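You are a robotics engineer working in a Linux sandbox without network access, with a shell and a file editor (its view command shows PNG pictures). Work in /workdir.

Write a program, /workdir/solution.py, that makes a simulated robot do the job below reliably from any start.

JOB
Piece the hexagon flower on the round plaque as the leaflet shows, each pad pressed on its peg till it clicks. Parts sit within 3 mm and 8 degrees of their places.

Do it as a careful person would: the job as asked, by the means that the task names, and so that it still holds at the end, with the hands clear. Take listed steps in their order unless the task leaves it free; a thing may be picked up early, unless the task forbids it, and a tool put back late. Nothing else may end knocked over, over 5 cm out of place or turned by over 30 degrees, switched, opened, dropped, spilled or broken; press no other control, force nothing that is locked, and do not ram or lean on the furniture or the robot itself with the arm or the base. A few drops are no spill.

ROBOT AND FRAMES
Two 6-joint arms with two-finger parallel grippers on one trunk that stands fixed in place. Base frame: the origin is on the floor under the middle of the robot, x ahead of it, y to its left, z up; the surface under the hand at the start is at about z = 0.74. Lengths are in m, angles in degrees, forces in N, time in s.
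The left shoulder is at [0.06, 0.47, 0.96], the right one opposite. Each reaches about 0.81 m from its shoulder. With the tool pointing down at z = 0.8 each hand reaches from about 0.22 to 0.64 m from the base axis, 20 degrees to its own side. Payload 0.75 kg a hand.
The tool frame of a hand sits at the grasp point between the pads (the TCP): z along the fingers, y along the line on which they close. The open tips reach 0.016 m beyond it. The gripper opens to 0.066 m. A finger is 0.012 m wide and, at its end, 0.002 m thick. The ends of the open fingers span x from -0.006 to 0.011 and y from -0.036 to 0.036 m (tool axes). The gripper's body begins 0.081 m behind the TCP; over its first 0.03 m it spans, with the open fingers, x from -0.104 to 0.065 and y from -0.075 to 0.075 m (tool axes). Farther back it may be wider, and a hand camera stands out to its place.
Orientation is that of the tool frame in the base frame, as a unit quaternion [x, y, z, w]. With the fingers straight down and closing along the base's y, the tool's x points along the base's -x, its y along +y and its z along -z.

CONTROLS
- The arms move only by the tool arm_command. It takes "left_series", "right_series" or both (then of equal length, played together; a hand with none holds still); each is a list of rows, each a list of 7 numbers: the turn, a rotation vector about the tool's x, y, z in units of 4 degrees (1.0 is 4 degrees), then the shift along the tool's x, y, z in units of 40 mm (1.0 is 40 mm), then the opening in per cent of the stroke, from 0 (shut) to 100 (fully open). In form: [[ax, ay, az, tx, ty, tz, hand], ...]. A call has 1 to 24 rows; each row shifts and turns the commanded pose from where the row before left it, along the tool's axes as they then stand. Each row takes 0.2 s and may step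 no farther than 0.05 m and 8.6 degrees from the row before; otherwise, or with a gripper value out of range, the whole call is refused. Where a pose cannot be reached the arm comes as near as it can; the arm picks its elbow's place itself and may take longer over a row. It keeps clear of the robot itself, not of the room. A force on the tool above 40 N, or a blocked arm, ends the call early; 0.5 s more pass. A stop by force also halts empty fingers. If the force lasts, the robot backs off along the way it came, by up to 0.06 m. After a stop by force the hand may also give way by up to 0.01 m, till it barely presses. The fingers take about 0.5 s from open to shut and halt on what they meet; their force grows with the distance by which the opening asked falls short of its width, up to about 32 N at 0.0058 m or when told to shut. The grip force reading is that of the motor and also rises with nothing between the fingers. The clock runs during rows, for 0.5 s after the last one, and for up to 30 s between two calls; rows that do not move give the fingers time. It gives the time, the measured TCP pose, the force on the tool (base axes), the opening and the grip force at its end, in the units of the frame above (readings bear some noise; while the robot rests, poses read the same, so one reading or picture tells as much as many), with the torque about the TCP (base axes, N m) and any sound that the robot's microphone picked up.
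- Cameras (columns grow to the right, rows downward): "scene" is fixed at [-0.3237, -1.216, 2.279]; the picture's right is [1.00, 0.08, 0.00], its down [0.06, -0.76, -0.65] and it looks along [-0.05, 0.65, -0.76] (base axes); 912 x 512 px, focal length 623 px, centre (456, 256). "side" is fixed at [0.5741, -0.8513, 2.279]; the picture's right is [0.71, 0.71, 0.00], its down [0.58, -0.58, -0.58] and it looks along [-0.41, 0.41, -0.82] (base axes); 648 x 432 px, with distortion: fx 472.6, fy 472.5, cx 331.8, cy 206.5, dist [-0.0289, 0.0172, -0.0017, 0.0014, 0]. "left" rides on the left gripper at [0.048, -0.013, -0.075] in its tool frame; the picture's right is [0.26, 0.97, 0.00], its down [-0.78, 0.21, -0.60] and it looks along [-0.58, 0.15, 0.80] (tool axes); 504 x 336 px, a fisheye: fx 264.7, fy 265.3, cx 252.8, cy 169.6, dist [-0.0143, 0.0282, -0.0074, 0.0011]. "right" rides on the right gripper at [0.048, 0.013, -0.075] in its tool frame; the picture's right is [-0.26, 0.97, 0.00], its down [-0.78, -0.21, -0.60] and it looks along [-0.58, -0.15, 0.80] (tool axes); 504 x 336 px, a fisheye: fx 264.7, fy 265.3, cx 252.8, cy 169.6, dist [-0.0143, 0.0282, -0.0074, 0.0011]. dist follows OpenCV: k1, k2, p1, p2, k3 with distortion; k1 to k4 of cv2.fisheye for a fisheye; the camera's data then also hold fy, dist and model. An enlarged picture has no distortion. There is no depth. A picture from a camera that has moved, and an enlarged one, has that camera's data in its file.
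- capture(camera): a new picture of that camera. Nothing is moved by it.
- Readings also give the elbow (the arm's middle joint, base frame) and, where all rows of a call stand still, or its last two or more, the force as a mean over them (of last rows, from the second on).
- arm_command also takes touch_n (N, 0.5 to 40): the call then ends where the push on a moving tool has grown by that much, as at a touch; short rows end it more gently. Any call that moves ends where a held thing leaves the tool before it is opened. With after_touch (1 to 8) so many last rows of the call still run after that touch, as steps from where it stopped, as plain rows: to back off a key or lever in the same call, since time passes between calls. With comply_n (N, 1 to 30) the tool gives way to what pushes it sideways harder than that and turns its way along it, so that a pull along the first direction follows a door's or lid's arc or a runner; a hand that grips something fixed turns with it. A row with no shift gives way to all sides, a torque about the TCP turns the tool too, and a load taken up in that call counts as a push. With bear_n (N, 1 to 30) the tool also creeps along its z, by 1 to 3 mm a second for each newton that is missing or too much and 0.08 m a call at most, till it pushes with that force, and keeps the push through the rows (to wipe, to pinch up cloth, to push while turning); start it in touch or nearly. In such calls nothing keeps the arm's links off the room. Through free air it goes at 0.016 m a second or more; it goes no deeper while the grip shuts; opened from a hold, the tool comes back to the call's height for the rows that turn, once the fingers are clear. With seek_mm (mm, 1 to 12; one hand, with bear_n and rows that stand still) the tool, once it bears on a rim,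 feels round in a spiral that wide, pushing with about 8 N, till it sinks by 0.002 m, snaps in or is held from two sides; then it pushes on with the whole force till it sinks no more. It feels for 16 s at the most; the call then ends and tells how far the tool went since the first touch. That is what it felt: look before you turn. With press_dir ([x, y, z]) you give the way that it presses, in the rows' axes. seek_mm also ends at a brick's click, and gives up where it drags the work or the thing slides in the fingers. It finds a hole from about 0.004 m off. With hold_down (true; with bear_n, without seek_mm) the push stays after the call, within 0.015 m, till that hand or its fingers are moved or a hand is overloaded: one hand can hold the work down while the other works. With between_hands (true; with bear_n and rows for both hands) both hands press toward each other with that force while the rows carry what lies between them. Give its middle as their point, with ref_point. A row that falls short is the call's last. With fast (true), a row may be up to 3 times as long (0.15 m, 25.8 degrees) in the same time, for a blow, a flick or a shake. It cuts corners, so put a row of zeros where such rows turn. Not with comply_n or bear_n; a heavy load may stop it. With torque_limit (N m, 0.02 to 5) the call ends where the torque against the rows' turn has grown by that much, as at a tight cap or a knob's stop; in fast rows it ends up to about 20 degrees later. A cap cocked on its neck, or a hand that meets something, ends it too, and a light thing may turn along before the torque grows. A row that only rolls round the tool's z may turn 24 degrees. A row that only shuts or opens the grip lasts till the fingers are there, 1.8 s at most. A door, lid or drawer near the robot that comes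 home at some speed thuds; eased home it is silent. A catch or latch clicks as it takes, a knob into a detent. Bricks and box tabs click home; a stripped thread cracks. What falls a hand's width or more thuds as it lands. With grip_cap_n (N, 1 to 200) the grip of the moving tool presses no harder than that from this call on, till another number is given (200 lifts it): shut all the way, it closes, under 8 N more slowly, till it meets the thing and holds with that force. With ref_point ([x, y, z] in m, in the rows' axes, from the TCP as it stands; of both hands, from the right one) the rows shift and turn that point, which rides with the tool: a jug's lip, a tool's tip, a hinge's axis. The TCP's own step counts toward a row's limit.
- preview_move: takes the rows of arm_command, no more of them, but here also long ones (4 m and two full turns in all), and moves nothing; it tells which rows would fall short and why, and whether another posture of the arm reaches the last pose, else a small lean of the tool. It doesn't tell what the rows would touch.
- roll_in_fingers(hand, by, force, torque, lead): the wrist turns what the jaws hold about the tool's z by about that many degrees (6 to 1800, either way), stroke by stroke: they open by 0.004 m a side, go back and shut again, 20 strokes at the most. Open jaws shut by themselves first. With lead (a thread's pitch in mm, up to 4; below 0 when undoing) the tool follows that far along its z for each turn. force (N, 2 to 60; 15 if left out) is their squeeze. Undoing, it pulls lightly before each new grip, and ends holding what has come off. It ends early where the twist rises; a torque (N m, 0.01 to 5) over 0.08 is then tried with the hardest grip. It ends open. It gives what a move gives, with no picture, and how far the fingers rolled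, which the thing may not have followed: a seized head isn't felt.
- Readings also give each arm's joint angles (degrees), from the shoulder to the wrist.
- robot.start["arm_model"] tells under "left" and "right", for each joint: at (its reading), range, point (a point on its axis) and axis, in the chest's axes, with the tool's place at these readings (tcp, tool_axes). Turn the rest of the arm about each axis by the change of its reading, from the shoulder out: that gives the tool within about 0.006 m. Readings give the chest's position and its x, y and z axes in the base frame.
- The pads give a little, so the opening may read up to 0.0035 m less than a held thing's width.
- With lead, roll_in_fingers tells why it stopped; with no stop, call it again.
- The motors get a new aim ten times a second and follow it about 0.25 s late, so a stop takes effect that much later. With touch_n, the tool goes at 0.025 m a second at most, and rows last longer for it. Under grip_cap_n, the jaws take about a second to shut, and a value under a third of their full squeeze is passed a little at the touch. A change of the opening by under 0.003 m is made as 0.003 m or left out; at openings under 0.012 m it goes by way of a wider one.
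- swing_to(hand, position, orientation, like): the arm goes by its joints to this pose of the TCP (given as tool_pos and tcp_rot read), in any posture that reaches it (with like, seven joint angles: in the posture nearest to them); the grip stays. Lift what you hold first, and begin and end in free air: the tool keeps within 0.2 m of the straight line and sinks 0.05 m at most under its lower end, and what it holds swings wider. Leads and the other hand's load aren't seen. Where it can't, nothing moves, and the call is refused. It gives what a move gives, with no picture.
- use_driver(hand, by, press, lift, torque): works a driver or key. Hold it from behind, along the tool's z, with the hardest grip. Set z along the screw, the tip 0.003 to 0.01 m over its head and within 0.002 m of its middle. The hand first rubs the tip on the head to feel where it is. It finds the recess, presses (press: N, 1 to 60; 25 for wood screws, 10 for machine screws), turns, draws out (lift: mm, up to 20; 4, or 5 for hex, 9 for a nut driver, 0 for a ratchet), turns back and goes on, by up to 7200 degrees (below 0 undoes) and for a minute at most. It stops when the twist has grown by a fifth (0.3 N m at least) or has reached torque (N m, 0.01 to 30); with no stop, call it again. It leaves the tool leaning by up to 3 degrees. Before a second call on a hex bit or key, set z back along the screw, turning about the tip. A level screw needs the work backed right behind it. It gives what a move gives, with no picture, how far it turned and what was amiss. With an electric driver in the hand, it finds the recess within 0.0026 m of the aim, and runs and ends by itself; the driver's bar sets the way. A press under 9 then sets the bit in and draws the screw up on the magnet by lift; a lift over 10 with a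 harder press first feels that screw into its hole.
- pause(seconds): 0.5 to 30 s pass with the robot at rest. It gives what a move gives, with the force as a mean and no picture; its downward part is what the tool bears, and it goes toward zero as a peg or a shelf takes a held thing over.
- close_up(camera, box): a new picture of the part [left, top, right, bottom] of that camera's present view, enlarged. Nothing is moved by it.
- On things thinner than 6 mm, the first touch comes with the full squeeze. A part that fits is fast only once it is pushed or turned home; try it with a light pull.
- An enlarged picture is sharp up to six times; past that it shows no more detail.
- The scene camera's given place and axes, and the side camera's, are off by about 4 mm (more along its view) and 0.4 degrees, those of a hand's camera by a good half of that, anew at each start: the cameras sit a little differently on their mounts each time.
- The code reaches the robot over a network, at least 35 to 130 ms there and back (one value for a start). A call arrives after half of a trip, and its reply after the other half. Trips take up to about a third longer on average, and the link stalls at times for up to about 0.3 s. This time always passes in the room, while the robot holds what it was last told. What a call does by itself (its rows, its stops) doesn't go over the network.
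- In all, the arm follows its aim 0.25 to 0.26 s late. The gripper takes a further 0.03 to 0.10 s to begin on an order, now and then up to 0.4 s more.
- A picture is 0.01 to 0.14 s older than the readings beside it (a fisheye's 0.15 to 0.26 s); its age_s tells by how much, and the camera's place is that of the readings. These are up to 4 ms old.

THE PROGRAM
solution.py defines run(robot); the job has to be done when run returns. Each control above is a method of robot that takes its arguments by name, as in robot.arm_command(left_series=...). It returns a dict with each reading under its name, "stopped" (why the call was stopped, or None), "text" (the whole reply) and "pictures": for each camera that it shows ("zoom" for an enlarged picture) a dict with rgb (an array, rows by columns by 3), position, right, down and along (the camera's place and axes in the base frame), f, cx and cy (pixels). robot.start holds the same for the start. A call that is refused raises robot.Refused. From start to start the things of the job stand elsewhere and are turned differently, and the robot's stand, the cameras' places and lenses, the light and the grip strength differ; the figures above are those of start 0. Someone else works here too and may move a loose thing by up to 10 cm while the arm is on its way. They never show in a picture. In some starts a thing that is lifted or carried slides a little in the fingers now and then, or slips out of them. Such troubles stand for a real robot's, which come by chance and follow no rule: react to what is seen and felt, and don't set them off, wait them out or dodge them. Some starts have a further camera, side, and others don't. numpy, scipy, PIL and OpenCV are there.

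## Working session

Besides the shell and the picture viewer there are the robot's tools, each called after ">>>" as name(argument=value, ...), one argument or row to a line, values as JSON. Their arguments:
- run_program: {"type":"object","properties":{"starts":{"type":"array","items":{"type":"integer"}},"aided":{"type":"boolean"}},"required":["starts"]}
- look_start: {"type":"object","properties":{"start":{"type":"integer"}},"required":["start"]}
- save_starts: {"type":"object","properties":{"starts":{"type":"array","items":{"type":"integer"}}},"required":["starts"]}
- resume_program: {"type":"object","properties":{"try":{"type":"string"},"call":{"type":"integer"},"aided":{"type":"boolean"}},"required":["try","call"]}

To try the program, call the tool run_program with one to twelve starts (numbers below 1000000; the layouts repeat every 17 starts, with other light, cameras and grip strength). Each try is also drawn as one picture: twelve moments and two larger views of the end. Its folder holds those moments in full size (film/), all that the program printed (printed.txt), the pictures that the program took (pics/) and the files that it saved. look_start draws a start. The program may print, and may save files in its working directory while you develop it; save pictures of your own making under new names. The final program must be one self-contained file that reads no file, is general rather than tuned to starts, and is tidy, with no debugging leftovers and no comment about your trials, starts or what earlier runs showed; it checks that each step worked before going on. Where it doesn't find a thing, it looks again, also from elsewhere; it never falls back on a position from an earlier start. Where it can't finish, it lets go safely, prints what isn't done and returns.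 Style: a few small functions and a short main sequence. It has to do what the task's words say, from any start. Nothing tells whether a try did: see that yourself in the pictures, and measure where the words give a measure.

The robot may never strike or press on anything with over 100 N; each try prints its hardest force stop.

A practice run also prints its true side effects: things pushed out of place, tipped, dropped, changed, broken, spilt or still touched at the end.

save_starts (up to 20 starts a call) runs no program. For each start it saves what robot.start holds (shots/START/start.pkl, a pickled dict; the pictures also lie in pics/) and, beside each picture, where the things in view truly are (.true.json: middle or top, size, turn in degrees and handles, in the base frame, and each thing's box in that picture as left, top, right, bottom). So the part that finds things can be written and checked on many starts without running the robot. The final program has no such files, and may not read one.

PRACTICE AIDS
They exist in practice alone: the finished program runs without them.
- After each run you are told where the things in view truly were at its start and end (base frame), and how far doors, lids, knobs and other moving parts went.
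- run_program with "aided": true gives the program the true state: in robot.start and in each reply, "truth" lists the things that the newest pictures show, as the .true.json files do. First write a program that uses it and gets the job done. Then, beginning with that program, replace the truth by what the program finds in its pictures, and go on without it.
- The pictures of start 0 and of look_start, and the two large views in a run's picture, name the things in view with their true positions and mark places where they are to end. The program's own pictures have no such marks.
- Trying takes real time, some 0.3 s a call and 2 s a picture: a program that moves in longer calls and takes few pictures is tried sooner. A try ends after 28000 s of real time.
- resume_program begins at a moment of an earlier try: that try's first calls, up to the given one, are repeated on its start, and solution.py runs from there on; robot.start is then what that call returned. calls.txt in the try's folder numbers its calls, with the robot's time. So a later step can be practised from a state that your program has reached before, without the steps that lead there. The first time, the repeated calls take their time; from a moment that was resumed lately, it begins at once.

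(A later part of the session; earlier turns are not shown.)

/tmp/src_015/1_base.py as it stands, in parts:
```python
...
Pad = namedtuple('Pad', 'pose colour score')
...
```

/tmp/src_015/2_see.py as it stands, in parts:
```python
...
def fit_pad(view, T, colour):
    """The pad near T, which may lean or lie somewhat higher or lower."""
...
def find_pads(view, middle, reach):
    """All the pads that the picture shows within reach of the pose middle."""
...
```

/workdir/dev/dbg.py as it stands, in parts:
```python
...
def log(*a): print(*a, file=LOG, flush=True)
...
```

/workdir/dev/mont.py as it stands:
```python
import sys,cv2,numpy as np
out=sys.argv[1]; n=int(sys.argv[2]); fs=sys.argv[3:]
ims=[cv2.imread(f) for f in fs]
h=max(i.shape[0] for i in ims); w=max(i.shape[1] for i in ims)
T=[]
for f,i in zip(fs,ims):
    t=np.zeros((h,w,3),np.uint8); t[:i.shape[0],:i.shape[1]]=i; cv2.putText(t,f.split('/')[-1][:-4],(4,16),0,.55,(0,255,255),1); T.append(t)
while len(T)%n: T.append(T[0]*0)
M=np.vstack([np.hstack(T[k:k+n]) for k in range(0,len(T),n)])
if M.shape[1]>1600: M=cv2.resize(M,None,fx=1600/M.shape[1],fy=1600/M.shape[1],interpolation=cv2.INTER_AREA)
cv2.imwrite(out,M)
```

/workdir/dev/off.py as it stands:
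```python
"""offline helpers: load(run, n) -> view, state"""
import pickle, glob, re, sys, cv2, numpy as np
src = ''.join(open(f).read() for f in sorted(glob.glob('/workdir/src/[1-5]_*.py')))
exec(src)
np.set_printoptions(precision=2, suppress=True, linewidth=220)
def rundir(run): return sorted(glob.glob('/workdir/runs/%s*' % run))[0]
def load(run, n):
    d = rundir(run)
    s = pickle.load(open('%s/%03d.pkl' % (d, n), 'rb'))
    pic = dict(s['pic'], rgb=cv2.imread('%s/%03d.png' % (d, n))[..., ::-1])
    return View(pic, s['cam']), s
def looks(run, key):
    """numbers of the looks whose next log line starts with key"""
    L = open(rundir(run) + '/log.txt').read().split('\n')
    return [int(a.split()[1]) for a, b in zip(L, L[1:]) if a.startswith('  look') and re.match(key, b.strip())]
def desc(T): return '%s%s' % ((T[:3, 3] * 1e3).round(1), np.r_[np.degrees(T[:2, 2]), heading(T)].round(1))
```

>>> run_program(
  starts=[9,15,17,22,29,19,27,28],
)

```text
start 9: the program ran to its end; ended at 1293 s after 973 calls; force stops 0; side effects: none; picture: runs/015_start9/film.png
truly, at the start (base frame, m): round plaque middle [0.397, 0.154, 0.751], turned -92.0 degrees; hexagon pad middle [0.284, 0.356, 0.761], turned -90.0 degrees; hexagon pad middle [0.367, -0.071, 0.761], turned -89.0 degrees; hexagon pad middle [0.432, 0.524, 0.761], turned -90.0 degrees; hexagon pad middle [0.29, -0.073, 0.761], turned -89.0 degrees; hexagon pad middle [0.532, -0.135, 0.761], turned 120.0 degrees; hexagon pad middle [0.355, 0.448, 0.761], turned 82.0 degrees; hexagon pad middle [0.438, 0.43, 0.761], turned -90.0 degrees; hexagon pad middle [0.533, 0.344, 0.761], turned -29.0 degrees; hexagon pad middle [0.284, 0.43, 0.761], turned -90.0 degrees; hexagon pad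 middle [0.37, -0.219, 0.761], turned -89.0 degrees; hexagon pad middle [0.284, 0.504, 0.761], turned -90.0 degrees; hexagon pad middle [0.505, -0.242, 0.761], turned 162.0 degrees; hexagon pad middle [0.265, -0.178, 0.761], turned 104.0 degrees; hexagon pad middle [0.478, -0.058, 0.761], turned 166.0 degrees; hexagon pad middle [0.539, 0.529, 0.761], turned 30.0 degrees
truly, at the end (base frame, m): round plaque middle [0.397, 0.154, 0.751], turned -92.0 degrees; hexagon pad middle [0.397, 0.154, 0.769], turned -92.0 degrees; hexagon pad middle [0.438, 0.128, 0.769], turned -92.0 degrees; hexagon pad middle [0.44, 0.176, 0.769], turned -152.0 degrees; hexagon pad middle [0.355, 0.131, 0.769], turned -92.0 degrees; hexagon pad middle [0.396, 0.106, 0.769], turned 148.0 degrees; hexagon pad middle [0.399, 0.202, 0.769], turned 87.0 degrees; hexagon pad middle [0.357, 0.179, 0.769], turned 147.0 degrees; hexagon pad middle [0.314, 0.157, 0.769], turned -92.0 degrees; hexagon pad middle [0.316, 0.205, 0.769], turned 147.0 degrees; hexagon pad middle [0.442, 0.224, 0.769], turned -32.0 degrees; hexagon pad middle [0.401, 0.25, 0.769], turned -92.0 degrees; hexagon pad middle [0.48, 0.151, 0.769], turned -153.0 degrees; hexagon pad middle [0.394, 0.058, 0.769], turned 27.0 degrees; hexagon pad middle [0.353, 0.083, 0.769], turned -152.0 degrees; hexagon pad middle [0.479, 0.103, 0.769], turned -33.0 degrees
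All pads are clicked home.
{'press': 19, 'fail': 0, 'stops': 0, 'relays': 3, 'sup': 197} pics 124 real 1831

start 15: the program ran to its end; ended at 1167 s after 893 calls; force stops 0; side effects: none; picture: runs/015_start15/film.png
truly, at the start (base frame, m): round plaque middle [0.393, 0.082, 0.751], turned -91.0 degrees; hexagon pad middle [0.291, 0.329, 0.761], turned -91.0 degrees; hexagon pad middle [0.349, -0.135, 0.761], turned -80.0 degrees; hexagon pad middle [0.497, 0.477, 0.761], turned 79.0 degrees; hexagon pad middle [0.273, -0.148, 0.761], turned -80.0 degrees; hexagon pad middle [0.456, -0.194, 0.761], turned -77.0 degrees; hexagon pad middle [0.371, 0.476, 0.761], turned -91.0 degrees; hexagon pad middle [0.479, 0.399, 0.761], turned -16.0 degrees; hexagon pad middle [0.561, 0.29, 0.759], turned -126.0 degrees; hexagon pad middle [0.292, 0.403, 0.761], turned -91.0 degrees; hexagon pad middle [0.375, -0.28, 0.761], turned -80.0 degrees; hexagon pad middle [0.294, 0.477, 0.761], turned -91.0 degrees; hexagon pad middle [0.473, -0.271, 0.761], turned -134.0 degrees; hexagon pad middle [0.286, -0.221, 0.761], turned -80.0 degrees; hexagon pad middle [0.533, -0.132, 0.761], turned -12.0 degrees; hexagon pad middle [0.466, 0.3, 0.761], turned -145.0 degrees
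truly, at the end (base frame, m): round plaque middle [0.391, 0.083, 0.751], turned -91.0 degrees; hexagon pad middle [0.391, 0.083, 0.769], turned -91.0 degrees; hexagon pad middle [0.391, 0.035, 0.769], turned -92.0 degrees; hexagon pad middle [0.433, 0.106, 0.769], turned 29.0 degrees; hexagon pad middle [0.349, 0.059, 0.769], turned -31.0 degrees; hexagon pad middle [0.35, 0.107, 0.769], turned -92.0 degrees; hexagon pad middle [0.392, 0.131, 0.769], turned -91.0 degrees; hexagon pad middle [0.433, 0.058, 0.769], turned -31.0 degrees; hexagon pad middle [0.434, 0.154, 0.769], turned -91.0 degrees; hexagon pad middle [0.392, 0.179, 0.769], turned -91.0 degrees; hexagon pad middle [0.349, 0.011, 0.769], turned -151.0 degrees; hexagon pad middle [0.309, 0.132, 0.769], turned 149.0 degrees; hexagon pad middle [0.308, 0.084, 0.769], turned -91.0 degrees; hexagon pad middle [0.308, 0.036, 0.769], turned 29.0 degrees; hexagon pad middle [0.432, 0.01, 0.769], turned -32.0 degrees; hexagon pad middle [0.474, 0.034, 0.769], turned -151.0 degrees
All pads are clicked home.
{'press': 19, 'fail': 0, 'stops': 0, 'relays': 1, 'sup': 78} pics 118 real 1657

start 17: the program ran to its end; ended at 1191 s after 954 calls; force stops 0; side effects: none; picture: runs/015_start17/film.png
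truly, at the start (base frame, m): round plaque middle [0.358, 0.126, 0.751], turned -86.0 degrees; hexagon pad middle [0.224, 0.347, 0.761], turned -85.0 degrees; hexagon pad middle [0.322, -0.081, 0.761], turned -87.0 degrees; hexagon pad middle [0.399, 0.522, 0.761], turned -139.0 degrees; hexagon pad middle [0.22, -0.079, 0.761], turned -140.0 degrees; hexagon pad middle [0.456, -0.141, 0.761], turned 107.0 degrees; hexagon pad middle [0.283, 0.527, 0.761], turned -21.0 degrees; hexagon pad middle [0.371, 0.433, 0.761], turned -85.0 degrees; hexagon pad middle [0.481, 0.393, 0.761], turned 169.0 degrees; hexagon pad middle [0.218, 0.421, 0.761], turned -85.0 degrees; hexagon pad middle [0.33, -0.229, 0.761], turned -87.0 degrees; hexagon pad middle [0.212, 0.495, 0.761], turned -85.0 degrees; hexagon pad middle [0.497, -0.239, 0.761], turned -98.0 degrees; hexagon pad middle [0.249, -0.159, 0.761], turned -87.0 degrees; hexagon pad middle [0.487, -0.059, 0.761], turned 95.0 degrees; hexagon pad middle [0.407, 0.322, 0.76], turned -108.0 degrees
truly, at the end (base frame, m): round plaque middle [0.357, 0.124, 0.751], turned -85.0 degrees; hexagon pad middle [0.357, 0.124, 0.769], turned -85.0 degrees; hexagon pad middle [0.361, 0.076, 0.769], turned -85.0 degrees; hexagon pad middle [0.313, 0.145, 0.769], turned 95.0 degrees; hexagon pad middle [0.396, 0.151, 0.769], turned 155.0 degrees; hexagon pad middle [0.317, 0.097, 0.769], turned 156.0 degrees; hexagon pad middle [0.4, 0.103, 0.769], turned -84.0 degrees; hexagon pad middle [0.353, 0.172, 0.769], turned -85.0 degrees; hexagon pad middle [0.309, 0.192, 0.769], turned -146.0 degrees; hexagon pad middle [0.349, 0.22, 0.769], turned -86.0 degrees; hexagon pad middle [0.44, 0.131, 0.769], turned -85.0 degrees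; hexagon pad middle [0.27, 0.165, 0.769], turned 155.0 degrees; hexagon pad middle [0.274, 0.117, 0.769], turned -25.0 degrees; hexagon pad middle [0.364, 0.028, 0.769], turned 155.0 degrees; hexagon pad middle [0.404, 0.056, 0.769], turned 94.0 degrees; hexagon pad middle [0.443, 0.083, 0.769], turned -85.0 degrees
a green pad is not where it was
All pads are clicked home.
{'press': 19, 'fail': 0, 'stops': 0, 'relays': 1, 'sup': 112} pics 140 real 1752

start 22: the program ran to its end; ended at 1289 s after 966 calls; force stops 0; side effects: none; picture: runs/015_start22/film.png
truly, at the start (base frame, m): round plaque middle [0.334, 0.055, 0.751], turned 7.0 degrees; hexagon pad middle [0.233, 0.264, 0.761], turned -92.0 degrees; hexagon pad middle [0.311, -0.176, 0.761], turned -90.0 degrees; hexagon pad middle [0.451, 0.438, 0.761], turned -140.0 degrees; hexagon pad middle [0.233, -0.149, 0.761], turned -3.0 degrees; hexagon pad middle [0.477, -0.289, 0.761], turned 52.0 degrees; hexagon pad middle [0.308, 0.397, 0.761], turned 93.0 degrees; hexagon pad middle [0.389, 0.334, 0.761], turned -92.0 degrees; hexagon pad middle [0.492, 0.293, 0.761], turned -9.0 degrees; hexagon pad middle [0.235, 0.338, 0.761], turned -92.0 degrees; hexagon pad middle [0.311, -0.324, 0.761], turned -90.0 degrees; hexagon pad middle [0.233, 0.42, 0.761], turned -38.0 degrees; hexagon pad middle [0.388, -0.324, 0.761], turned -90.0 degrees; hexagon pad middle [0.21, -0.241, 0.761], turned -78.0 degrees; hexagon pad middle [0.404, -0.207, 0.761], turned 156.0 degrees; hexagon pad middle [0.387, 0.26, 0.761], turned -92.0 degrees
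truly, at the end (base frame, m): round plaque middle [0.333, 0.055, 0.751], turned 9.0 degrees; hexagon pad middle [0.333, 0.055, 0.769], turned -111.0 degrees; hexagon pad middle [0.363, 0.018, 0.769], turned -112.0 degrees; hexagon pad middle [0.303, 0.093, 0.769], turned 69.0 degrees; hexagon pad middle [0.315, 0.011, 0.769], turned -52.0 degrees; hexagon pad middle [0.285, 0.048, 0.769], turned 128.0 degrees; hexagon pad middle [0.35, 0.1, 0.769], turned 69.0 degrees; hexagon pad middle [0.38, 0.063, 0.769], turned -111.0 degrees; hexagon pad middle [0.398, 0.107, 0.769], turned 8.0 degrees; hexagon pad middle [0.238, 0.041, 0.769], turned 128.0 degrees; hexagon pad middle [0.268, 0.004, 0.769], turned 7.0 degrees; hexagon pad middle [0.273, 0.13, 0.769], turned -171.0 degrees; hexagon pad middle [0.256, 0.086, 0.769], turned -53.0 degrees; hexagon pad middle [0.298, -0.034, 0.769], turned -111.0 degrees; hexagon pad middle [0.41, 0.025, 0.769], turned -172.0 degrees; hexagon pad middle [0.428, 0.07, 0.769], turned -111.0 degrees
a white pad is not where it was
All pads are clicked home.
{'press': 21, 'fail': 2, 'stops': 0, 'relays': 0, 'sup': 183} pics 143 real 1878

start 29: the program ran to its end; ended at 1257 s after 964 calls; force stops 0; side effects: none; picture: runs/015_start29/film.png
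truly, at the start (base frame, m): round plaque middle [0.44, 0.108, 0.751], turned 2.0 degrees; hexagon pad middle [0.386, 0.294, 0.761], turned -44.0 degrees; hexagon pad middle [0.468, -0.139, 0.761], turned -98.0 degrees; hexagon pad middle [0.605, 0.46, 0.761], turned -167.0 degrees; hexagon pad middle [0.378, -0.106, 0.761], turned -99.0 degrees; hexagon pad middle [0.534, -0.222, 0.761], turned -98.0 degrees; hexagon pad middle [0.475, 0.447, 0.761], turned 167.0 degrees; hexagon pad middle [0.538, 0.38, 0.761], turned -90.0 degrees; hexagon pad middle [0.664, 0.302, 0.758], turned -127.0 degrees; hexagon pad middle [0.351, 0.376, 0.761], turned 171.0 degrees; hexagon pad middle [0.445, -0.305, 0.761], turned 88.0 degrees; hexagon pad middle [0.384, 0.454, 0.761], turned -90.0 degrees; hexagon pad middle [0.533, -0.3, 0.761], turned -138.0 degrees; hexagon pad middle [0.382, -0.202, 0.761], turned -98.0 degrees; hexagon pad middle [0.628, -0.133, 0.761], turned -101.0 degrees; hexagon pad middle [0.538, 0.306, 0.761], turned -90.0 degrees
truly, at the end (base frame, m): round plaque middle [0.434, 0.101, 0.751], turned 1.0 degrees; hexagon pad middle [0.434, 0.101, 0.769], turned -60.0 degrees; hexagon pad middle [0.411, 0.06, 0.769], turned -59.0 degrees; hexagon pad middle [0.458, 0.143, 0.769], turned -119.0 degrees; hexagon pad middle [0.482, 0.102, 0.769], turned -59.0 degrees; hexagon pad middle [0.386, 0.101, 0.769], turned -59.0 degrees; hexagon pad middle [0.459, 0.06, 0.769], turned 120.0 degrees; hexagon pad middle [0.41, 0.143, 0.769], turned -60.0 degrees; hexagon pad middle [0.507, 0.061, 0.769], turned -118.0 degrees; hexagon pad middle [0.481, 0.185, 0.769], turned -180.0 degrees; hexagon pad middle [0.363, 0.059, 0.769], turned -179.0 degrees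; hexagon pad middle [0.385, 0.184, 0.769], turned -60.0 degrees; hexagon pad middle [0.435, 0.018, 0.769], turned -120.0 degrees; hexagon pad middle [0.483, 0.019, 0.769], turned -119.0 degrees; hexagon pad middle [0.362, 0.142, 0.769], turned -59.0 degrees; hexagon pad middle [0.53, 0.103, 0.769], turned -120.0 degrees
a white pad has turned
a white pad is not where it was
All pads are clicked home.
{'press': 19, 'fail': 0, 'stops': 0, 'relays': 1, 'sup': 174} pics 140 real 1841

start 19: the program ran to its end; ended at 1151 s after 870 calls; force stops 0; side effects: none; picture: runs/015_start19/film.png
truly, at the start (base frame, m): round plaque middle [0.385, 0.125, 0.751], turned -91.0 degrees; hexagon pad middle [0.224, 0.381, 0.761], turned -98.0 degrees; hexagon pad middle [0.311, -0.076, 0.761], turned -90.0 degrees; hexagon pad middle [0.465, 0.529, 0.761], turned 121.0 degrees; hexagon pad middle [0.234, -0.076, 0.761], turned -90.0 degrees; hexagon pad middle [0.4, -0.134, 0.761], turned 166.0 degrees; hexagon pad middle [0.344, 0.52, 0.761], turned -112.0 degrees; hexagon pad middle [0.387, 0.433, 0.761], turned -98.0 degrees; hexagon pad middle [0.492, 0.307, 0.758], turned -132.0 degrees; hexagon pad middle [0.235, 0.454, 0.761], turned -98.0 degrees; hexagon pad middle [0.311, -0.224, 0.761], turned -90.0 degrees; hexagon pad middle [0.245, 0.528, 0.761], turned -98.0 degrees; hexagon pad middle [0.431, -0.246, 0.761], turned 77.0 degrees; hexagon pad middle [0.234, -0.15, 0.761], turned -90.0 degrees; hexagon pad middle [0.488, -0.107, 0.761], turned 0.0 degrees; hexagon pad middle [0.397, 0.323, 0.761], turned 148.0 degrees
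truly, at the end (base frame, m): round plaque middle [0.383, 0.124, 0.751], turned -91.0 degrees; hexagon pad middle [0.383, 0.124, 0.769], turned -151.0 degrees; hexagon pad middle [0.424, 0.099, 0.769], turned -91.0 degrees; hexagon pad middle [0.342, 0.148, 0.769], turned -31.0 degrees; hexagon pad middle [0.341, 0.1, 0.769], turned -151.0 degrees; hexagon pad middle [0.382, 0.076, 0.769], turned -151.0 degrees; hexagon pad middle [0.425, 0.147, 0.769], turned -151.0 degrees; hexagon pad middle [0.384, 0.172, 0.769], turned -91.0 degrees; hexagon pad middle [0.466, 0.122, 0.769], turned -151.0 degrees; hexagon pad middle [0.301, 0.173, 0.769], turned 150.0 degrees; hexagon pad middle [0.426, 0.195, 0.769], turned -31.0 degrees; hexagon pad middle [0.467, 0.17, 0.769], turned -151.0 degrees; hexagon pad middle [0.424, 0.051, 0.769], turned 28.0 degrees; hexagon pad middle [0.382, 0.028, 0.769], turned -150.0 degrees; hexagon pad middle [0.3, 0.125, 0.769], turned 29.0 degrees; hexagon pad middle [0.465, 0.074, 0.769], turned 148.0 degrees
All pads are clicked home.
{'press': 19, 'fail': 0, 'stops': 0, 'relays': 1, 'sup': 261} pics 118 real 1700

start 27: the program ran to its end; ended at 1215 s after 890 calls; force stops 1, the hardest at 40 N; side effects: none; picture: runs/015_start27/film.png
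truly, at the start (base frame, m): round plaque middle [0.488, 0.042, 0.751], turned -3.0 degrees; hexagon pad middle [0.329, 0.262, 0.761], turned -92.0 degrees; hexagon pad middle [0.408, -0.18, 0.761], turned -89.0 degrees; hexagon pad middle [0.52, 0.406, 0.761], turned -115.0 degrees; hexagon pad middle [0.307, -0.152, 0.761], turned 85.0 degrees; hexagon pad middle [0.558, -0.253, 0.761], turned -154.0 degrees; hexagon pad middle [0.412, 0.407, 0.761], turned -92.0 degrees; hexagon pad middle [0.486, 0.33, 0.761], turned -92.0 degrees; hexagon pad middle [0.56, 0.253, 0.761], turned -92.0 degrees; hexagon pad middle [0.332, 0.336, 0.761], turned -92.0 degrees; hexagon pad middle [0.411, -0.328, 0.761], turned -89.0 degrees; hexagon pad middle [0.335, 0.41, 0.761], turned -92.0 degrees; hexagon pad middle [0.488, -0.326, 0.761], turned -89.0 degrees; hexagon pad middle [0.333, -0.256, 0.761], turned -89.0 degrees; hexagon pad middle [0.504, -0.173, 0.761], turned -114.0 degrees; hexagon pad middle [0.483, 0.256, 0.761], turned -92.0 degrees
truly, at the end (base frame, m): round plaque middle [0.477, 0.046, 0.751], turned 0.0 degrees; hexagon pad middle [0.477, 0.046, 0.769], turned -60.0 degrees; hexagon pad middle [0.453, 0.005, 0.769], turned -61.0 degrees; hexagon pad middle [0.501, 0.088, 0.769], turned -119.0 degrees; hexagon pad middle [0.525, 0.046, 0.769], turned 120.0 degrees; hexagon pad middle [0.501, 0.005, 0.769], turned -121.0 degrees; hexagon pad middle [0.453, 0.088, 0.769], turned -60.0 degrees; hexagon pad middle [0.429, 0.046, 0.769], turned 179.0 degrees; hexagon pad middle [0.549, 0.088, 0.769], turned -120.0 degrees; hexagon pad middle [0.381, 0.046, 0.769], turned -180.0 degrees; hexagon pad middle [0.477, -0.037, 0.769], turned -61.0 degrees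; hexagon pad middle [0.429, 0.129, 0.769], turned -59.0 degrees; hexagon pad middle [0.405, 0.088, 0.769], turned -120.0 degrees; hexagon pad middle [0.429, -0.037, 0.769], turned -122.0 degrees; hexagon pad middle [0.549, 0.005, 0.769], turned 180.0 degrees; hexagon pad middle [0.573, 0.047, 0.769], turned -60.0 degrees
All pads are clicked home.
{'press': 20, 'fail': 1, 'stops': 1, 'relays': 0, 'sup': 112} pics 118 real 1770

start 28: the program ran to its end; ended at 1227 s after 918 calls; force stops 0; side effects: none; picture: runs/015_start28/film.png
truly, at the start (base frame, m): round plaque middle [0.465, 0.054, 0.751], turned -172.0 degrees; hexagon pad middle [0.334, 0.256, 0.761], turned -90.0 degrees; hexagon pad middle [0.418, -0.177, 0.761], turned -87.0 degrees; hexagon pad middle [0.495, 0.427, 0.761], turned -65.0 degrees; hexagon pad middle [0.327, -0.223, 0.761], turned -52.0 degrees; hexagon pad middle [0.499, -0.247, 0.761], turned -87.0 degrees; hexagon pad middle [0.411, 0.404, 0.761], turned -90.0 degrees; hexagon pad middle [0.522, 0.323, 0.761], turned -87.0 degrees; hexagon pad middle [0.611, 0.3, 0.758], turned -51.0 degrees; hexagon pad middle [0.334, 0.33, 0.761], turned -90.0 degrees; hexagon pad middle [0.426, -0.325, 0.761], turned -87.0 degrees; hexagon pad middle [0.334, 0.404, 0.761], turned -90.0 degrees; hexagon pad middle [0.596, -0.317, 0.761], turned -131.0 degrees; hexagon pad middle [0.499, -0.327, 0.761], turned -24.0 degrees; hexagon pad middle [0.542, -0.172, 0.761], turned -28.0 degrees; hexagon pad middle [0.488, 0.256, 0.761], turned -90.0 degrees
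truly, at the end (base frame, m): round plaque middle [0.458, 0.048, 0.751], turned -170.0 degrees; hexagon pad middle [0.458, 0.048, 0.769], turned -110.0 degrees; hexagon pad middle [0.441, 0.003, 0.769], turned -110.0 degrees; hexagon pad middle [0.474, 0.093, 0.769], turned -50.0 degrees; hexagon pad middle [0.488, 0.011, 0.769], turned 10.0 degrees; hexagon pad middle [0.41, 0.04, 0.769], turned -50.0 degrees; hexagon pad middle [0.427, 0.085, 0.769], turned -50.0 degrees; hexagon pad middle [0.505, 0.056, 0.769], turned -110.0 degrees; hexagon pad middle [0.522, 0.102, 0.769], turned -49.0 degrees; hexagon pad middle [0.363, 0.032, 0.769], turned -169.0 degrees; hexagon pad middle [0.472, -0.034, 0.769], turned -51.0 degrees; hexagon pad middle [0.396, 0.122, 0.769], turned -50.0 degrees; hexagon pad middle [0.536, 0.02, 0.769], turned -110.0 degrees; hexagon pad middle [0.519, -0.025, 0.769], turned 70.0 degrees; hexagon pad middle [0.38, 0.077, 0.769], turned 10.0 degrees; hexagon pad middle [0.552, 0.065, 0.769], turned -109.0 degrees
All pads are clicked home.
{'press': 21, 'fail': 2, 'stops': 0, 'relays': 0, 'sup': 189} pics 121 real 1755
```

```bash
cd /workdir; grep -n -B14 -A8 "stopped" runs/015_start27/log.txt | cut -c1-220; for r in runs/015_*; do echo $r; grep -n "RECOVER\|UNSEEN\|UNSETTLED\|!!.*\(reach\|stopp\)" $r/log.txt | cut -c1-220; done
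```

```text
538-    plaque [482.   41.  764.1][ -0.   -0.  -60.8] moved [0.8 0.7 1.3] support 96 
539-    held 27 [ 5.8  0.3 19.7][-24.8  -0.4 103.3] change [ 0.   0.9 -0.4][-0.5  0.2  0.5]
540-      settle n=2 [ 0.8 -0.9 -1.2] 0.1 deg  
541-  look 117 left t=1187 real=1736 q [ 38.  60.  44.   6.  49. -11.] skew [-0.7  1.8  0.3]
542-    plaque [482.1  41.  764.5][ -0.   -0.  -60.8] moved [0.1 0.  0.5] support 65 
543-    held 26 [ 5.7  0.3 19.7][-24.7  -0.4 103.4] change [ 0. -0.  0.][ 0.   0.2 -0. ]
544-      settle n=3 [-0.9  0.9 -2.5] 0.4 deg  
545-      lower True 0.9,8.9 2.7,7.4 2.6,6.5 2.3,6.5 1.3,3.0
546-      before 8 N: off [-1.2  0.6  3. ] F [-3.3, 3.2, 3.0]
547-      before 15 N: off [-2.1  1.7  1.6] F [8.4, -7.6, 7.6]
548-      before 21 N: off [-2.6  2.2  1. ] F [21.4, -17.7, 11.3]
549-      before 26 N: off [-2.6  2.8  0.5] F [13.8, -12.6, 17.9]
550-      before 31 N: off [-4.2  4.4 -0.3] F [-3.7, 0.2, 21.3]
551-      before 35 N: off [-4.7  5.  -0.8] F [2.6, -5.4, 24.9]
552:      !! 1204.0 ['heard: snap', 'stopped in row 3 (left hand): the force on the tool passed its limit at 40 N (the readings are from after the stop); the commanded pose is now the measured one'] F [-16.5, 13.0, 0.3]
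553-    PRESS True off [-6.8  7.5 -2.8]
554-  look 118 left t=1208 real=1765 q [ 38.  48.  60.   7.  47. -12.] skew [-0.6  1.8  0.3]
555-    plaque [478.   44.4 764.3][  0.    0.  -59.5] moved [-4.1  3.4 -0.2] support 112 
556-    SEATED 16 [-0.3  0.6  0.8][-0.3  0.3 -0.3]
runs/015_start15
runs/015_start17
473:RECOVER Mishap('a green pad is not where it was') pic 105 width 0.0367
runs/015_start19
runs/015_start22
319:RECOVER Mishap('a white pad is not where it was') pic 75 width 0.0365
396:      !! 919.1 ["right hand out of reach, approached as far as the arm can: row 2 (row 2: the arm would meet the robot's body; short by 0.005 m and 1.0 degrees)"] F [1.9, 4.6, 17.3]
runs/015_start27
552:      !! 1204.0 ['heard: snap', 'stopped in row 3 (left hand): the force on the tool passed its limit at 40 N (the readings are from after the stop); the commanded pose is now the measured one'] F [-16.5, 13.0, 0.3]
runs/015_start28
runs/015_start29
371:RECOVER Mishap('a white pad has turned') pic 84 width 0.0365
374:RECOVER Mishap('a white pad is not where it was') pic 85 width 0.0365
runs/015_start9
```

View /workdir/runs/015_start27/film.png

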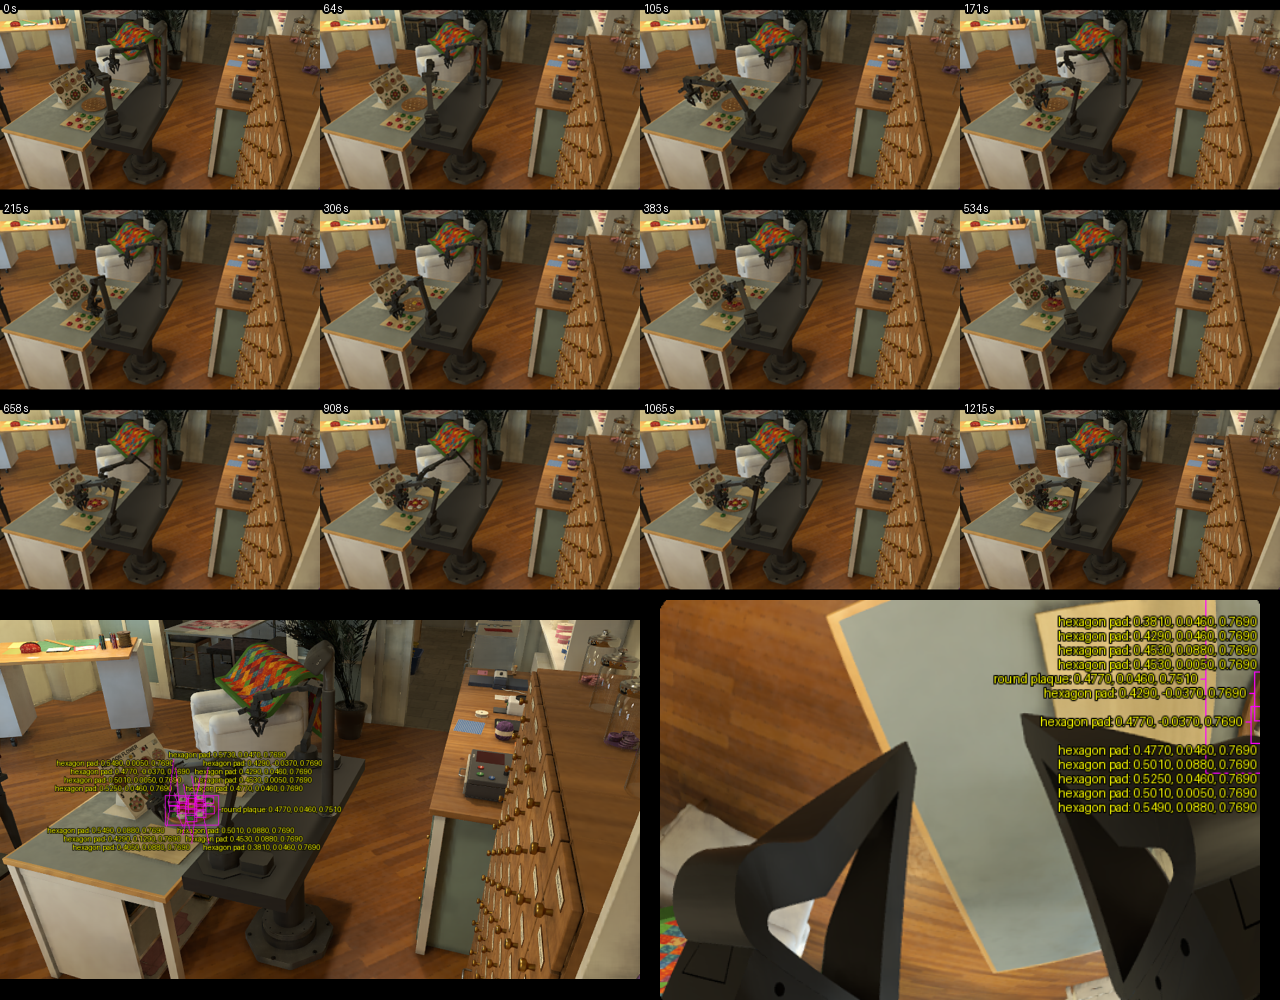

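```bash
cd /workdir; cat > /tmp/p.py <<'EOF'
import glob,re,collections,numpy as np
for d in sorted(glob.glob('runs/01[35]_*')):
    L=open(d+'/log.txt').read().split('\n'); last=None; c=collections.Counter(); far=[]; q=None; drift=[]
    for i,l in enumerate(L):
        if l.startswith('  look'): q=[float(x) for x in re.findall(r'-?\d+\.?\d*',l.split(' q ')[1].split('skew')[0])]
        m=re.search(r'before (\d+) N',l)
        if m: last=int(m[1])
        if 'PRESS' in l:
            if last: 
                c[(last if 'True' in l else 'X%d'%last)]+=1
                if last>=31: far.append((last,int(q[1]),'True' in l))
            last=None
    print(d[5:],dict(sorted(c.items(),key=str)),far)
EOF
python3 /tmp/p.py; grep -n -A7 "white pad has turned" runs/015_start29/log.txt | cut -c1-200;  grep -B6 "white pad has turned" runs/015_start29/log.txt | cut -c1-200; grep -A22 "SURVEY" runs/015_start29/log.txt | grep "white\|SURVEY"; grep -B8 -A6 "robot's body" runs/015_start22/log.txt | cut -c1-200
```

```text
013_start0 {15: 10, 21: 7, 26: 1, 8: 1} []
013_start12 {15: 8, 21: 8, 26: 1, 31: 1, 8: 1} [(31, 57, True)]
013_start14 {15: 9, 21: 7, 26: 1, 8: 1} []
013_start21 {15: 7, 21: 11, 26: 1} []
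013_start33 {15: 2, 21: 11, 26: 2, 31: 2, 35: 1, 8: 1} [(31, 48, True), (35, 53, True), (31, 56, True)]
013_start5 {15: 9, 21: 6, 26: 1, 8: 2} []
013_start7 {15: 4, 21: 9, 26: 3, 8: 2} []
013_start8 {15: 6, 21: 12, 8: 1} []
015_start15 {15: 6, 21: 9, 26: 3, 31: 1} [(31, 50, True)]
015_start17 {15: 6, 21: 8, 26: 3, 31: 1, 8: 1} [(31, 55, True)]
015_start19 {15: 5, 21: 10, 26: 3} []
015_start22 {'X15': 1, 15: 6, 21: 9, 26: 1, 8: 3} []
015_start27 {'X35': 1, 15: 2, 21: 15, 26: 1, 35: 1} [(35, 52, False), (35, 60, True)]
015_start28 {'X35': 1, 15: 7, 21: 10, 26: 1, 31: 1} [(35, 50, False), (31, 50, True)]
015_start29 {15: 5, 21: 12, 26: 1, 35: 1} [(35, 51, True)]
015_start9 {15: 3, 21: 11, 26: 4, 8: 1} []
371:RECOVER Mishap('a white pad has turned') pic 84 width 0.0365
372-PLAN left white [665.2 307.2 758.6][ 12.3  -0.6 -40. ] tilt 36 cost 11.9 site 11 
373-  look 085 left t=801 real=1250 q [ 10.  42.  73.  17.  45. -23.] skew [-1.8  0.8  0.7]
374-RECOVER Mishap('a white pad is not where it was') pic 85 width 0.0365
375-  look 086 left t=807 real=1255 q [-13.   0. 114.   2.  90.  -2.] skew [-4.4 -0.3 -2. ]
376-  look 087 left t=812 real=1264 q [  2.  -0. 114.   4.  92.  -5.] skew [-4.4  0.  -2.1]
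377-  look 088 left t=818 real=1274 q [ 19.  -0. 114.   4.  92.  -5.] skew [-4.4  0.  -2.1]
378-  look 089 left t=823 real=1284 q [ 36.  -0. 114.   4.  92.  -5.] skew [-5.4 -0.4 -2.5]
    PRESS True off [-0.8  0.7  0.3]
  look 083 left t=790 real=1237 q [36. 27. 97. -3. 34.  8.] skew [-1.5 -0.4  0.6]
    plaque [438.1 110.7 762. ][  0.   -0.  -59.2] moved [-1.1 -0.7 -0.1] support 117 
    SEATED 9 [-0.1  0.1  0.2][ 0.1  0.8 -0.5]
PLAN left white [673.8 294.  751.1][  8.3 -15.2  24.4] tilt 36 cost 13.5 site 11 
  look 084 left t=796 real=1246 q [ 16.  46.  63.   2.  52. -23.] skew [-2.1  0.5  0.8]
RECOVER Mishap('a white pad has turned') pic 84 width 0.0365
SURVEY plaque [435.4 103.5 764.6][  0.3   0.6 -62.1] 19 pads 
     white 17 [673.8 294.  751.1][  8.3 -15.2  24.4] 
     white 34 [ 626.1 -127.2  760.9][ -0.1   0.2 -11.1] 
     white 41 [ 368.9 -271.4  759.7][-0.1  1.5 -8.8] 
     white 47 [ 444.3 -301.1  759.4][-0.  -2.1 -1.9] 
     white 47 [ 533.2 -295.9  761.5][  1.2   0.4 -48.1] 
     white 51 [463.7 381.7 762.6][ 0.7  3.  -3.6] 
SURVEY plaque [432.3  94.  764.8][ -0.3   0.4 -62. ] 7 pads 
     white 23 [662.4 288.5 761.8][ 11.8  -0.9 -41.4]
PLAN left white [662.4 288.5 761.8][ 11.8  -0.9 -41.4] tilt 36 cost 11.2 site 11 
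      settle n=2 [ 0.4  0.2 -0.8] 0.5 deg  
  look 104 right t=907 real=1416 q [ 72.  62.  38.  -6.  79. -13.] skew [-3.9 -4.3  0.5]
    plaque [344.9  54.8 756.1][ 0.   0.  70.3] moved [ 1.6 -0.7  1.6] support 129 
    held 24 [ 4.7  0.2 17.4][  -3.7   -2.1 -134.7] change [ 0.   0.1 -0.2][-0.6 -0.5  0.3]
      settle n=4 [ 1.2  1.1 -6.2] 1.5 deg  1.9,0.5 3.1,-4.2 1.3,-4.7 1.6,-6.2
      lower True 0.6,8.9 1.5,7.4 1.3,4.4 1.1,2.8
      before 8 N: off [-0.9  0.7  2.8] F [-6.2, -20.4, 4.2]
      before 15 N: off [-1.1  0.3  1.8] F [-2.3, -11.7, 11.3]
      !! 919.1 ["right hand out of reach, approached as far as the arm can: row 2 (row 2: the arm would meet the robot's body; short by 0.005 m and 1.0 degrees)"] F [1.9, 4.6, 17.3]
    PRESS False off [-1.   1.4  1.7]
  look 105 right t=921 real=1438 q [ 72.  64.  38.  -7.  77. -13.] skew [-3.7 -4.4  0.5]
    PERCH seen off [-0.9  1.   1.6] turn [ 0.6 -1.1  1. ] plaque moved [0.  0.7 0.2]
  look 106 right t=927 real=1454 q [ 72.  58.  37.  -7.  85. -13.] skew [-3.8 -4.4  0.4]
    plaque [343.9  53.2 756.1][ 0.  0. 71.] moved [-1.  -1.6 -0. ] support 176 
    held 23 [ 4.7  0.  17.7][  -4.7   -1.1 -134.2] change [ 0.1 -0.1 -0.2][-0.1  1.5 -0.5]
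```

```bash
cd /workdir; for r in 27 28; do grep -B13 -A18 "PRESS False" runs/015_start$r/log.txt | grep -B11 -A18 "before 35 N" | cut -c1-150 | head -34; echo; done; cat > /tmp/t.py <<'EOF'
exec(open('/workdir/dev/off.py').read())
for n in (84,85):
    v,s=load('015_start29',n); known=[Pad(*p) for p in s['pads'] if p[1]=='white'][0]
    print(n,desc(known.pose),[(p.colour,round(p.score),desc(p.pose)) for p in find_pads(v,known.pose,0.05)])
    p=fit_pad(v,known.pose,'white'); print('   direct',p and (round(p.score),desc(p.pose)))
EOF
python3 /tmp/t.py; python3 dev/mont.py v/a.png 2 runs/015_start29/084.png runs/015_start29/085.png
```

```text
      settle n=4 [-0.   0.8 -3.7] 0.7 deg  
  look 069 left t=691 real=1112 q [ 37.  52.  58.   6.  47. -14.] skew [-0.3  1.9  0.1]
    plaque [486.8  39.8 764.7][  0.    0.  -62.2] moved [ 0.4 -0.2  0.5] support 75 
    held 23 [ 5.1  0.4 19.5][-21.2   0.2 163.9] change [ 0.2  0.  -0.1][-0.2 -0.2  0.2]
      settle n=2 [-0.1 -0.4  0.7] 0.3 deg  
      lower True 1.3,11.7 0.7,8.5 1.9,7.9 0.8,3.1
      before 8 N: off [-0.8  0.3  3.1] F [-3.1, 3.1, 3.4]
      before 15 N: off [-0.8  0.2  2.9] F [4.4, -4.8, 9.2]
      before 21 N: off [-1.9  1.5  0.7] F [-0.5, 0.1, 13.0]
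      before 26 N: off [-1.9  1.3  0.6] F [5.2, -4.0, 17.2]
      before 31 N: off [-2.5  2.4  0.2] F [-2.8, 1.0, 19.4]
      before 35 N: off [-2.5  2.3  0. ] F [12.9, -11.1, 23.6]
    PRESS False off [-3.   3.1 -0.9]
  look 070 left t=708 real=1137 q [ 37.  54.  59.   6.  46. -14.] skew [-0.4  1.8  0.2]
    PERCH seen off [-0.  -0.2  1.2] turn [-2.5 -1.7  0.5] plaque moved [-1.3  1.3 -0.6]
  look 071 left t=715 real=1150 q [ 36.  43.  67.   6.  48. -14.] skew [-0.5  1.8  0.2]
    plaque [483.6  41.9 764.4][ -0.   -0.  -60.6] moved [-3.1  2.1 -0.3] support 109 
    held 16 [ 3.2  0.4 18.3][-17.1   0.3 162.6] change [ 1.3 -0.4  1.8][-4.1  1.3  1.8]
      settle n=1 [ 1.6 -0.   2.7] 0.7 deg  
  look 072 left t=722 real=1164 q [ 37.  53.  54.   5.  54. -12.] skew [-0.4  1.9  0.1]
    plaque [483.6  41.5 764.2][  0.    0.  -60.6] moved [-0.1 -0.3 -0.3] support 68 
    held 16 [ 3.2  0.4 18.5][-17.3   0.3 162.4] change [ 0.1  0.  -0.2][ 0.2 -0.1  0.2]
      settle n=2 [-0.1 -0.4 -0.1] 0.5 deg  
      lower True 1.1,12.5 0.8,7.3 0.6,3.3 0.5,0.4
      before 8 N: off [0.3 0.4 0.4] F [-6.0, 4.8, 3.8]
      before 15 N: off [0.2 0.3 0. ] F [-4.1, 2.7, 11.9]
      before 21 N: off [ 0.2  0.3 -0.2] F [-4.8, 3.1, 14.1]
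      !! 734.1 ['heard: snap'] F [-4.5, 3.8, 18.2]
    PRESS True off [-0.   0.2 -1.1]
  look 073 left t=740 real=1188 q [ 37.  46.  61.   5.  55. -13.] skew [-0.4  1.8  0.1]

      settle n=2 [-0.3  0.8 -2.7] 0.4 deg  
  look 069 right t=678 real=1074 q [  58.   50.   62.  -11.   60. -123.] skew [ 1.4 -2.4  0.4]
    plaque [463.9  56.5 762.1][ -0.  -0. -53.] moved [-1.   1.7  0.8] support 120 
    held 24 [ 2.5 -0.3 18.5][  11.3   -3.4 -150.3] change [ 0.   0.  -0.1][-0.3 -0.6  0.1]
      settle n=2 [ 0.4  0.  -0.6] 0.6 deg  
      lower True 1.4,14.1 1.2,10.1 0.7,7.4 1.0,3.2
      before 8 N: off [-0.4 -0.9  3.2] F [-5.0, -7.1, 4.3]
      before 15 N: off [-0.8 -0.7  1. ] F [-0.7, -2.9, 7.7]
      before 21 N: off [-0.9 -0.9  0.4] F [3.4, 2.7, 12.4]
      before 26 N: off [-1.5 -0.8 -0.1] F [3.0, 0.4, 18.1]
      before 31 N: off [-1.7 -0.8 -0.4] F [4.2, 1.7, 21.6]
      before 35 N: off [-2.  -0.8 -0.6] F [6.0, 4.9, 25.7]
    PRESS False off [-1.5 -0.5  0.3]
  look 070 right t=696 real=1100 q [  58.   51.   63.  -11.   57. -123.] skew [ 1.3 -2.4  0.4]
    PERCH seen off [-0.5 -0.5  1.6] turn [ 1.  -2.1  0.9] plaque moved [-0.7  0.1 -0.3]
  look 071 right t=702 real=1115 q [  59.   44.   64.  -11.   63. -123.] skew [ 1.4 -2.6  0.4]
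    plaque [462.4  51.7 762. ][  0.    0.  -52.1] moved [-1.5 -4.7 -0.1] support 117 
    held 21 [ 3.5 -0.2 17.7][   8.2   -2.9 -151.7] change [-0.8 -0.3  1. ][2.4 2.  1. ]
      settle n=2 [-0.2  1.  -0.8] 0.3 deg  
  look 072 right t=709 real=1130 q [  57.   50.   61.   -8.   62. -125.] skew [ 1.6 -2.3  0.3]
    plaque [461.3  52.1 761.7][ -0.   -0.  -51.8] moved [-1.2  0.4 -0.3] support 110 
    held 29 [ 3.5 -0.1 17.7][   7.5   -3.3 -151.9] change [-0.  0.  0.][ 0.9 -0.1  0.1]
      settle n=1 [-0.  -0.8  0. ] 0.8 deg  
      lower False 0.2,12.7 0.1,9.3 0.7,5.1 0.6,4.4 0.7,4.3 0.4,3.3
      lower True
      before 8 N: off [ 0.2 -0.1  1. ] F [0.1, 1.8, 2.1]
      before 15 N: off [-0.4 -0.6  1.1] F [8.6, 11.3, 6.1]
      before 21 N: off [-0.4 -0.8  0.8] F [7.0, 10.4, 11.5]
      before 26 N: off [-0.5 -0.8  0.5] F [7.1, 6.9, 18.0]
      before 31 N: off [-0.8 -0.9  0.3] F [8.6, 6.9, 22.5]

84 [673.8 294.  751.1][  8.3 -15.2  24.4] [('white', 22, '[665.2 307.2 758.6][ 12.3  -0.6 -40. ]')]
   direct (22, '[665.2 307.2 758.6][ 12.3  -0.6 -40. ]')
85 [665.2 307.2 758.6][ 12.3  -0.6 -40. ] []
   direct (20, '[666.2 307.5 761.5][ 12.2  -0.3 -39.6]')
```

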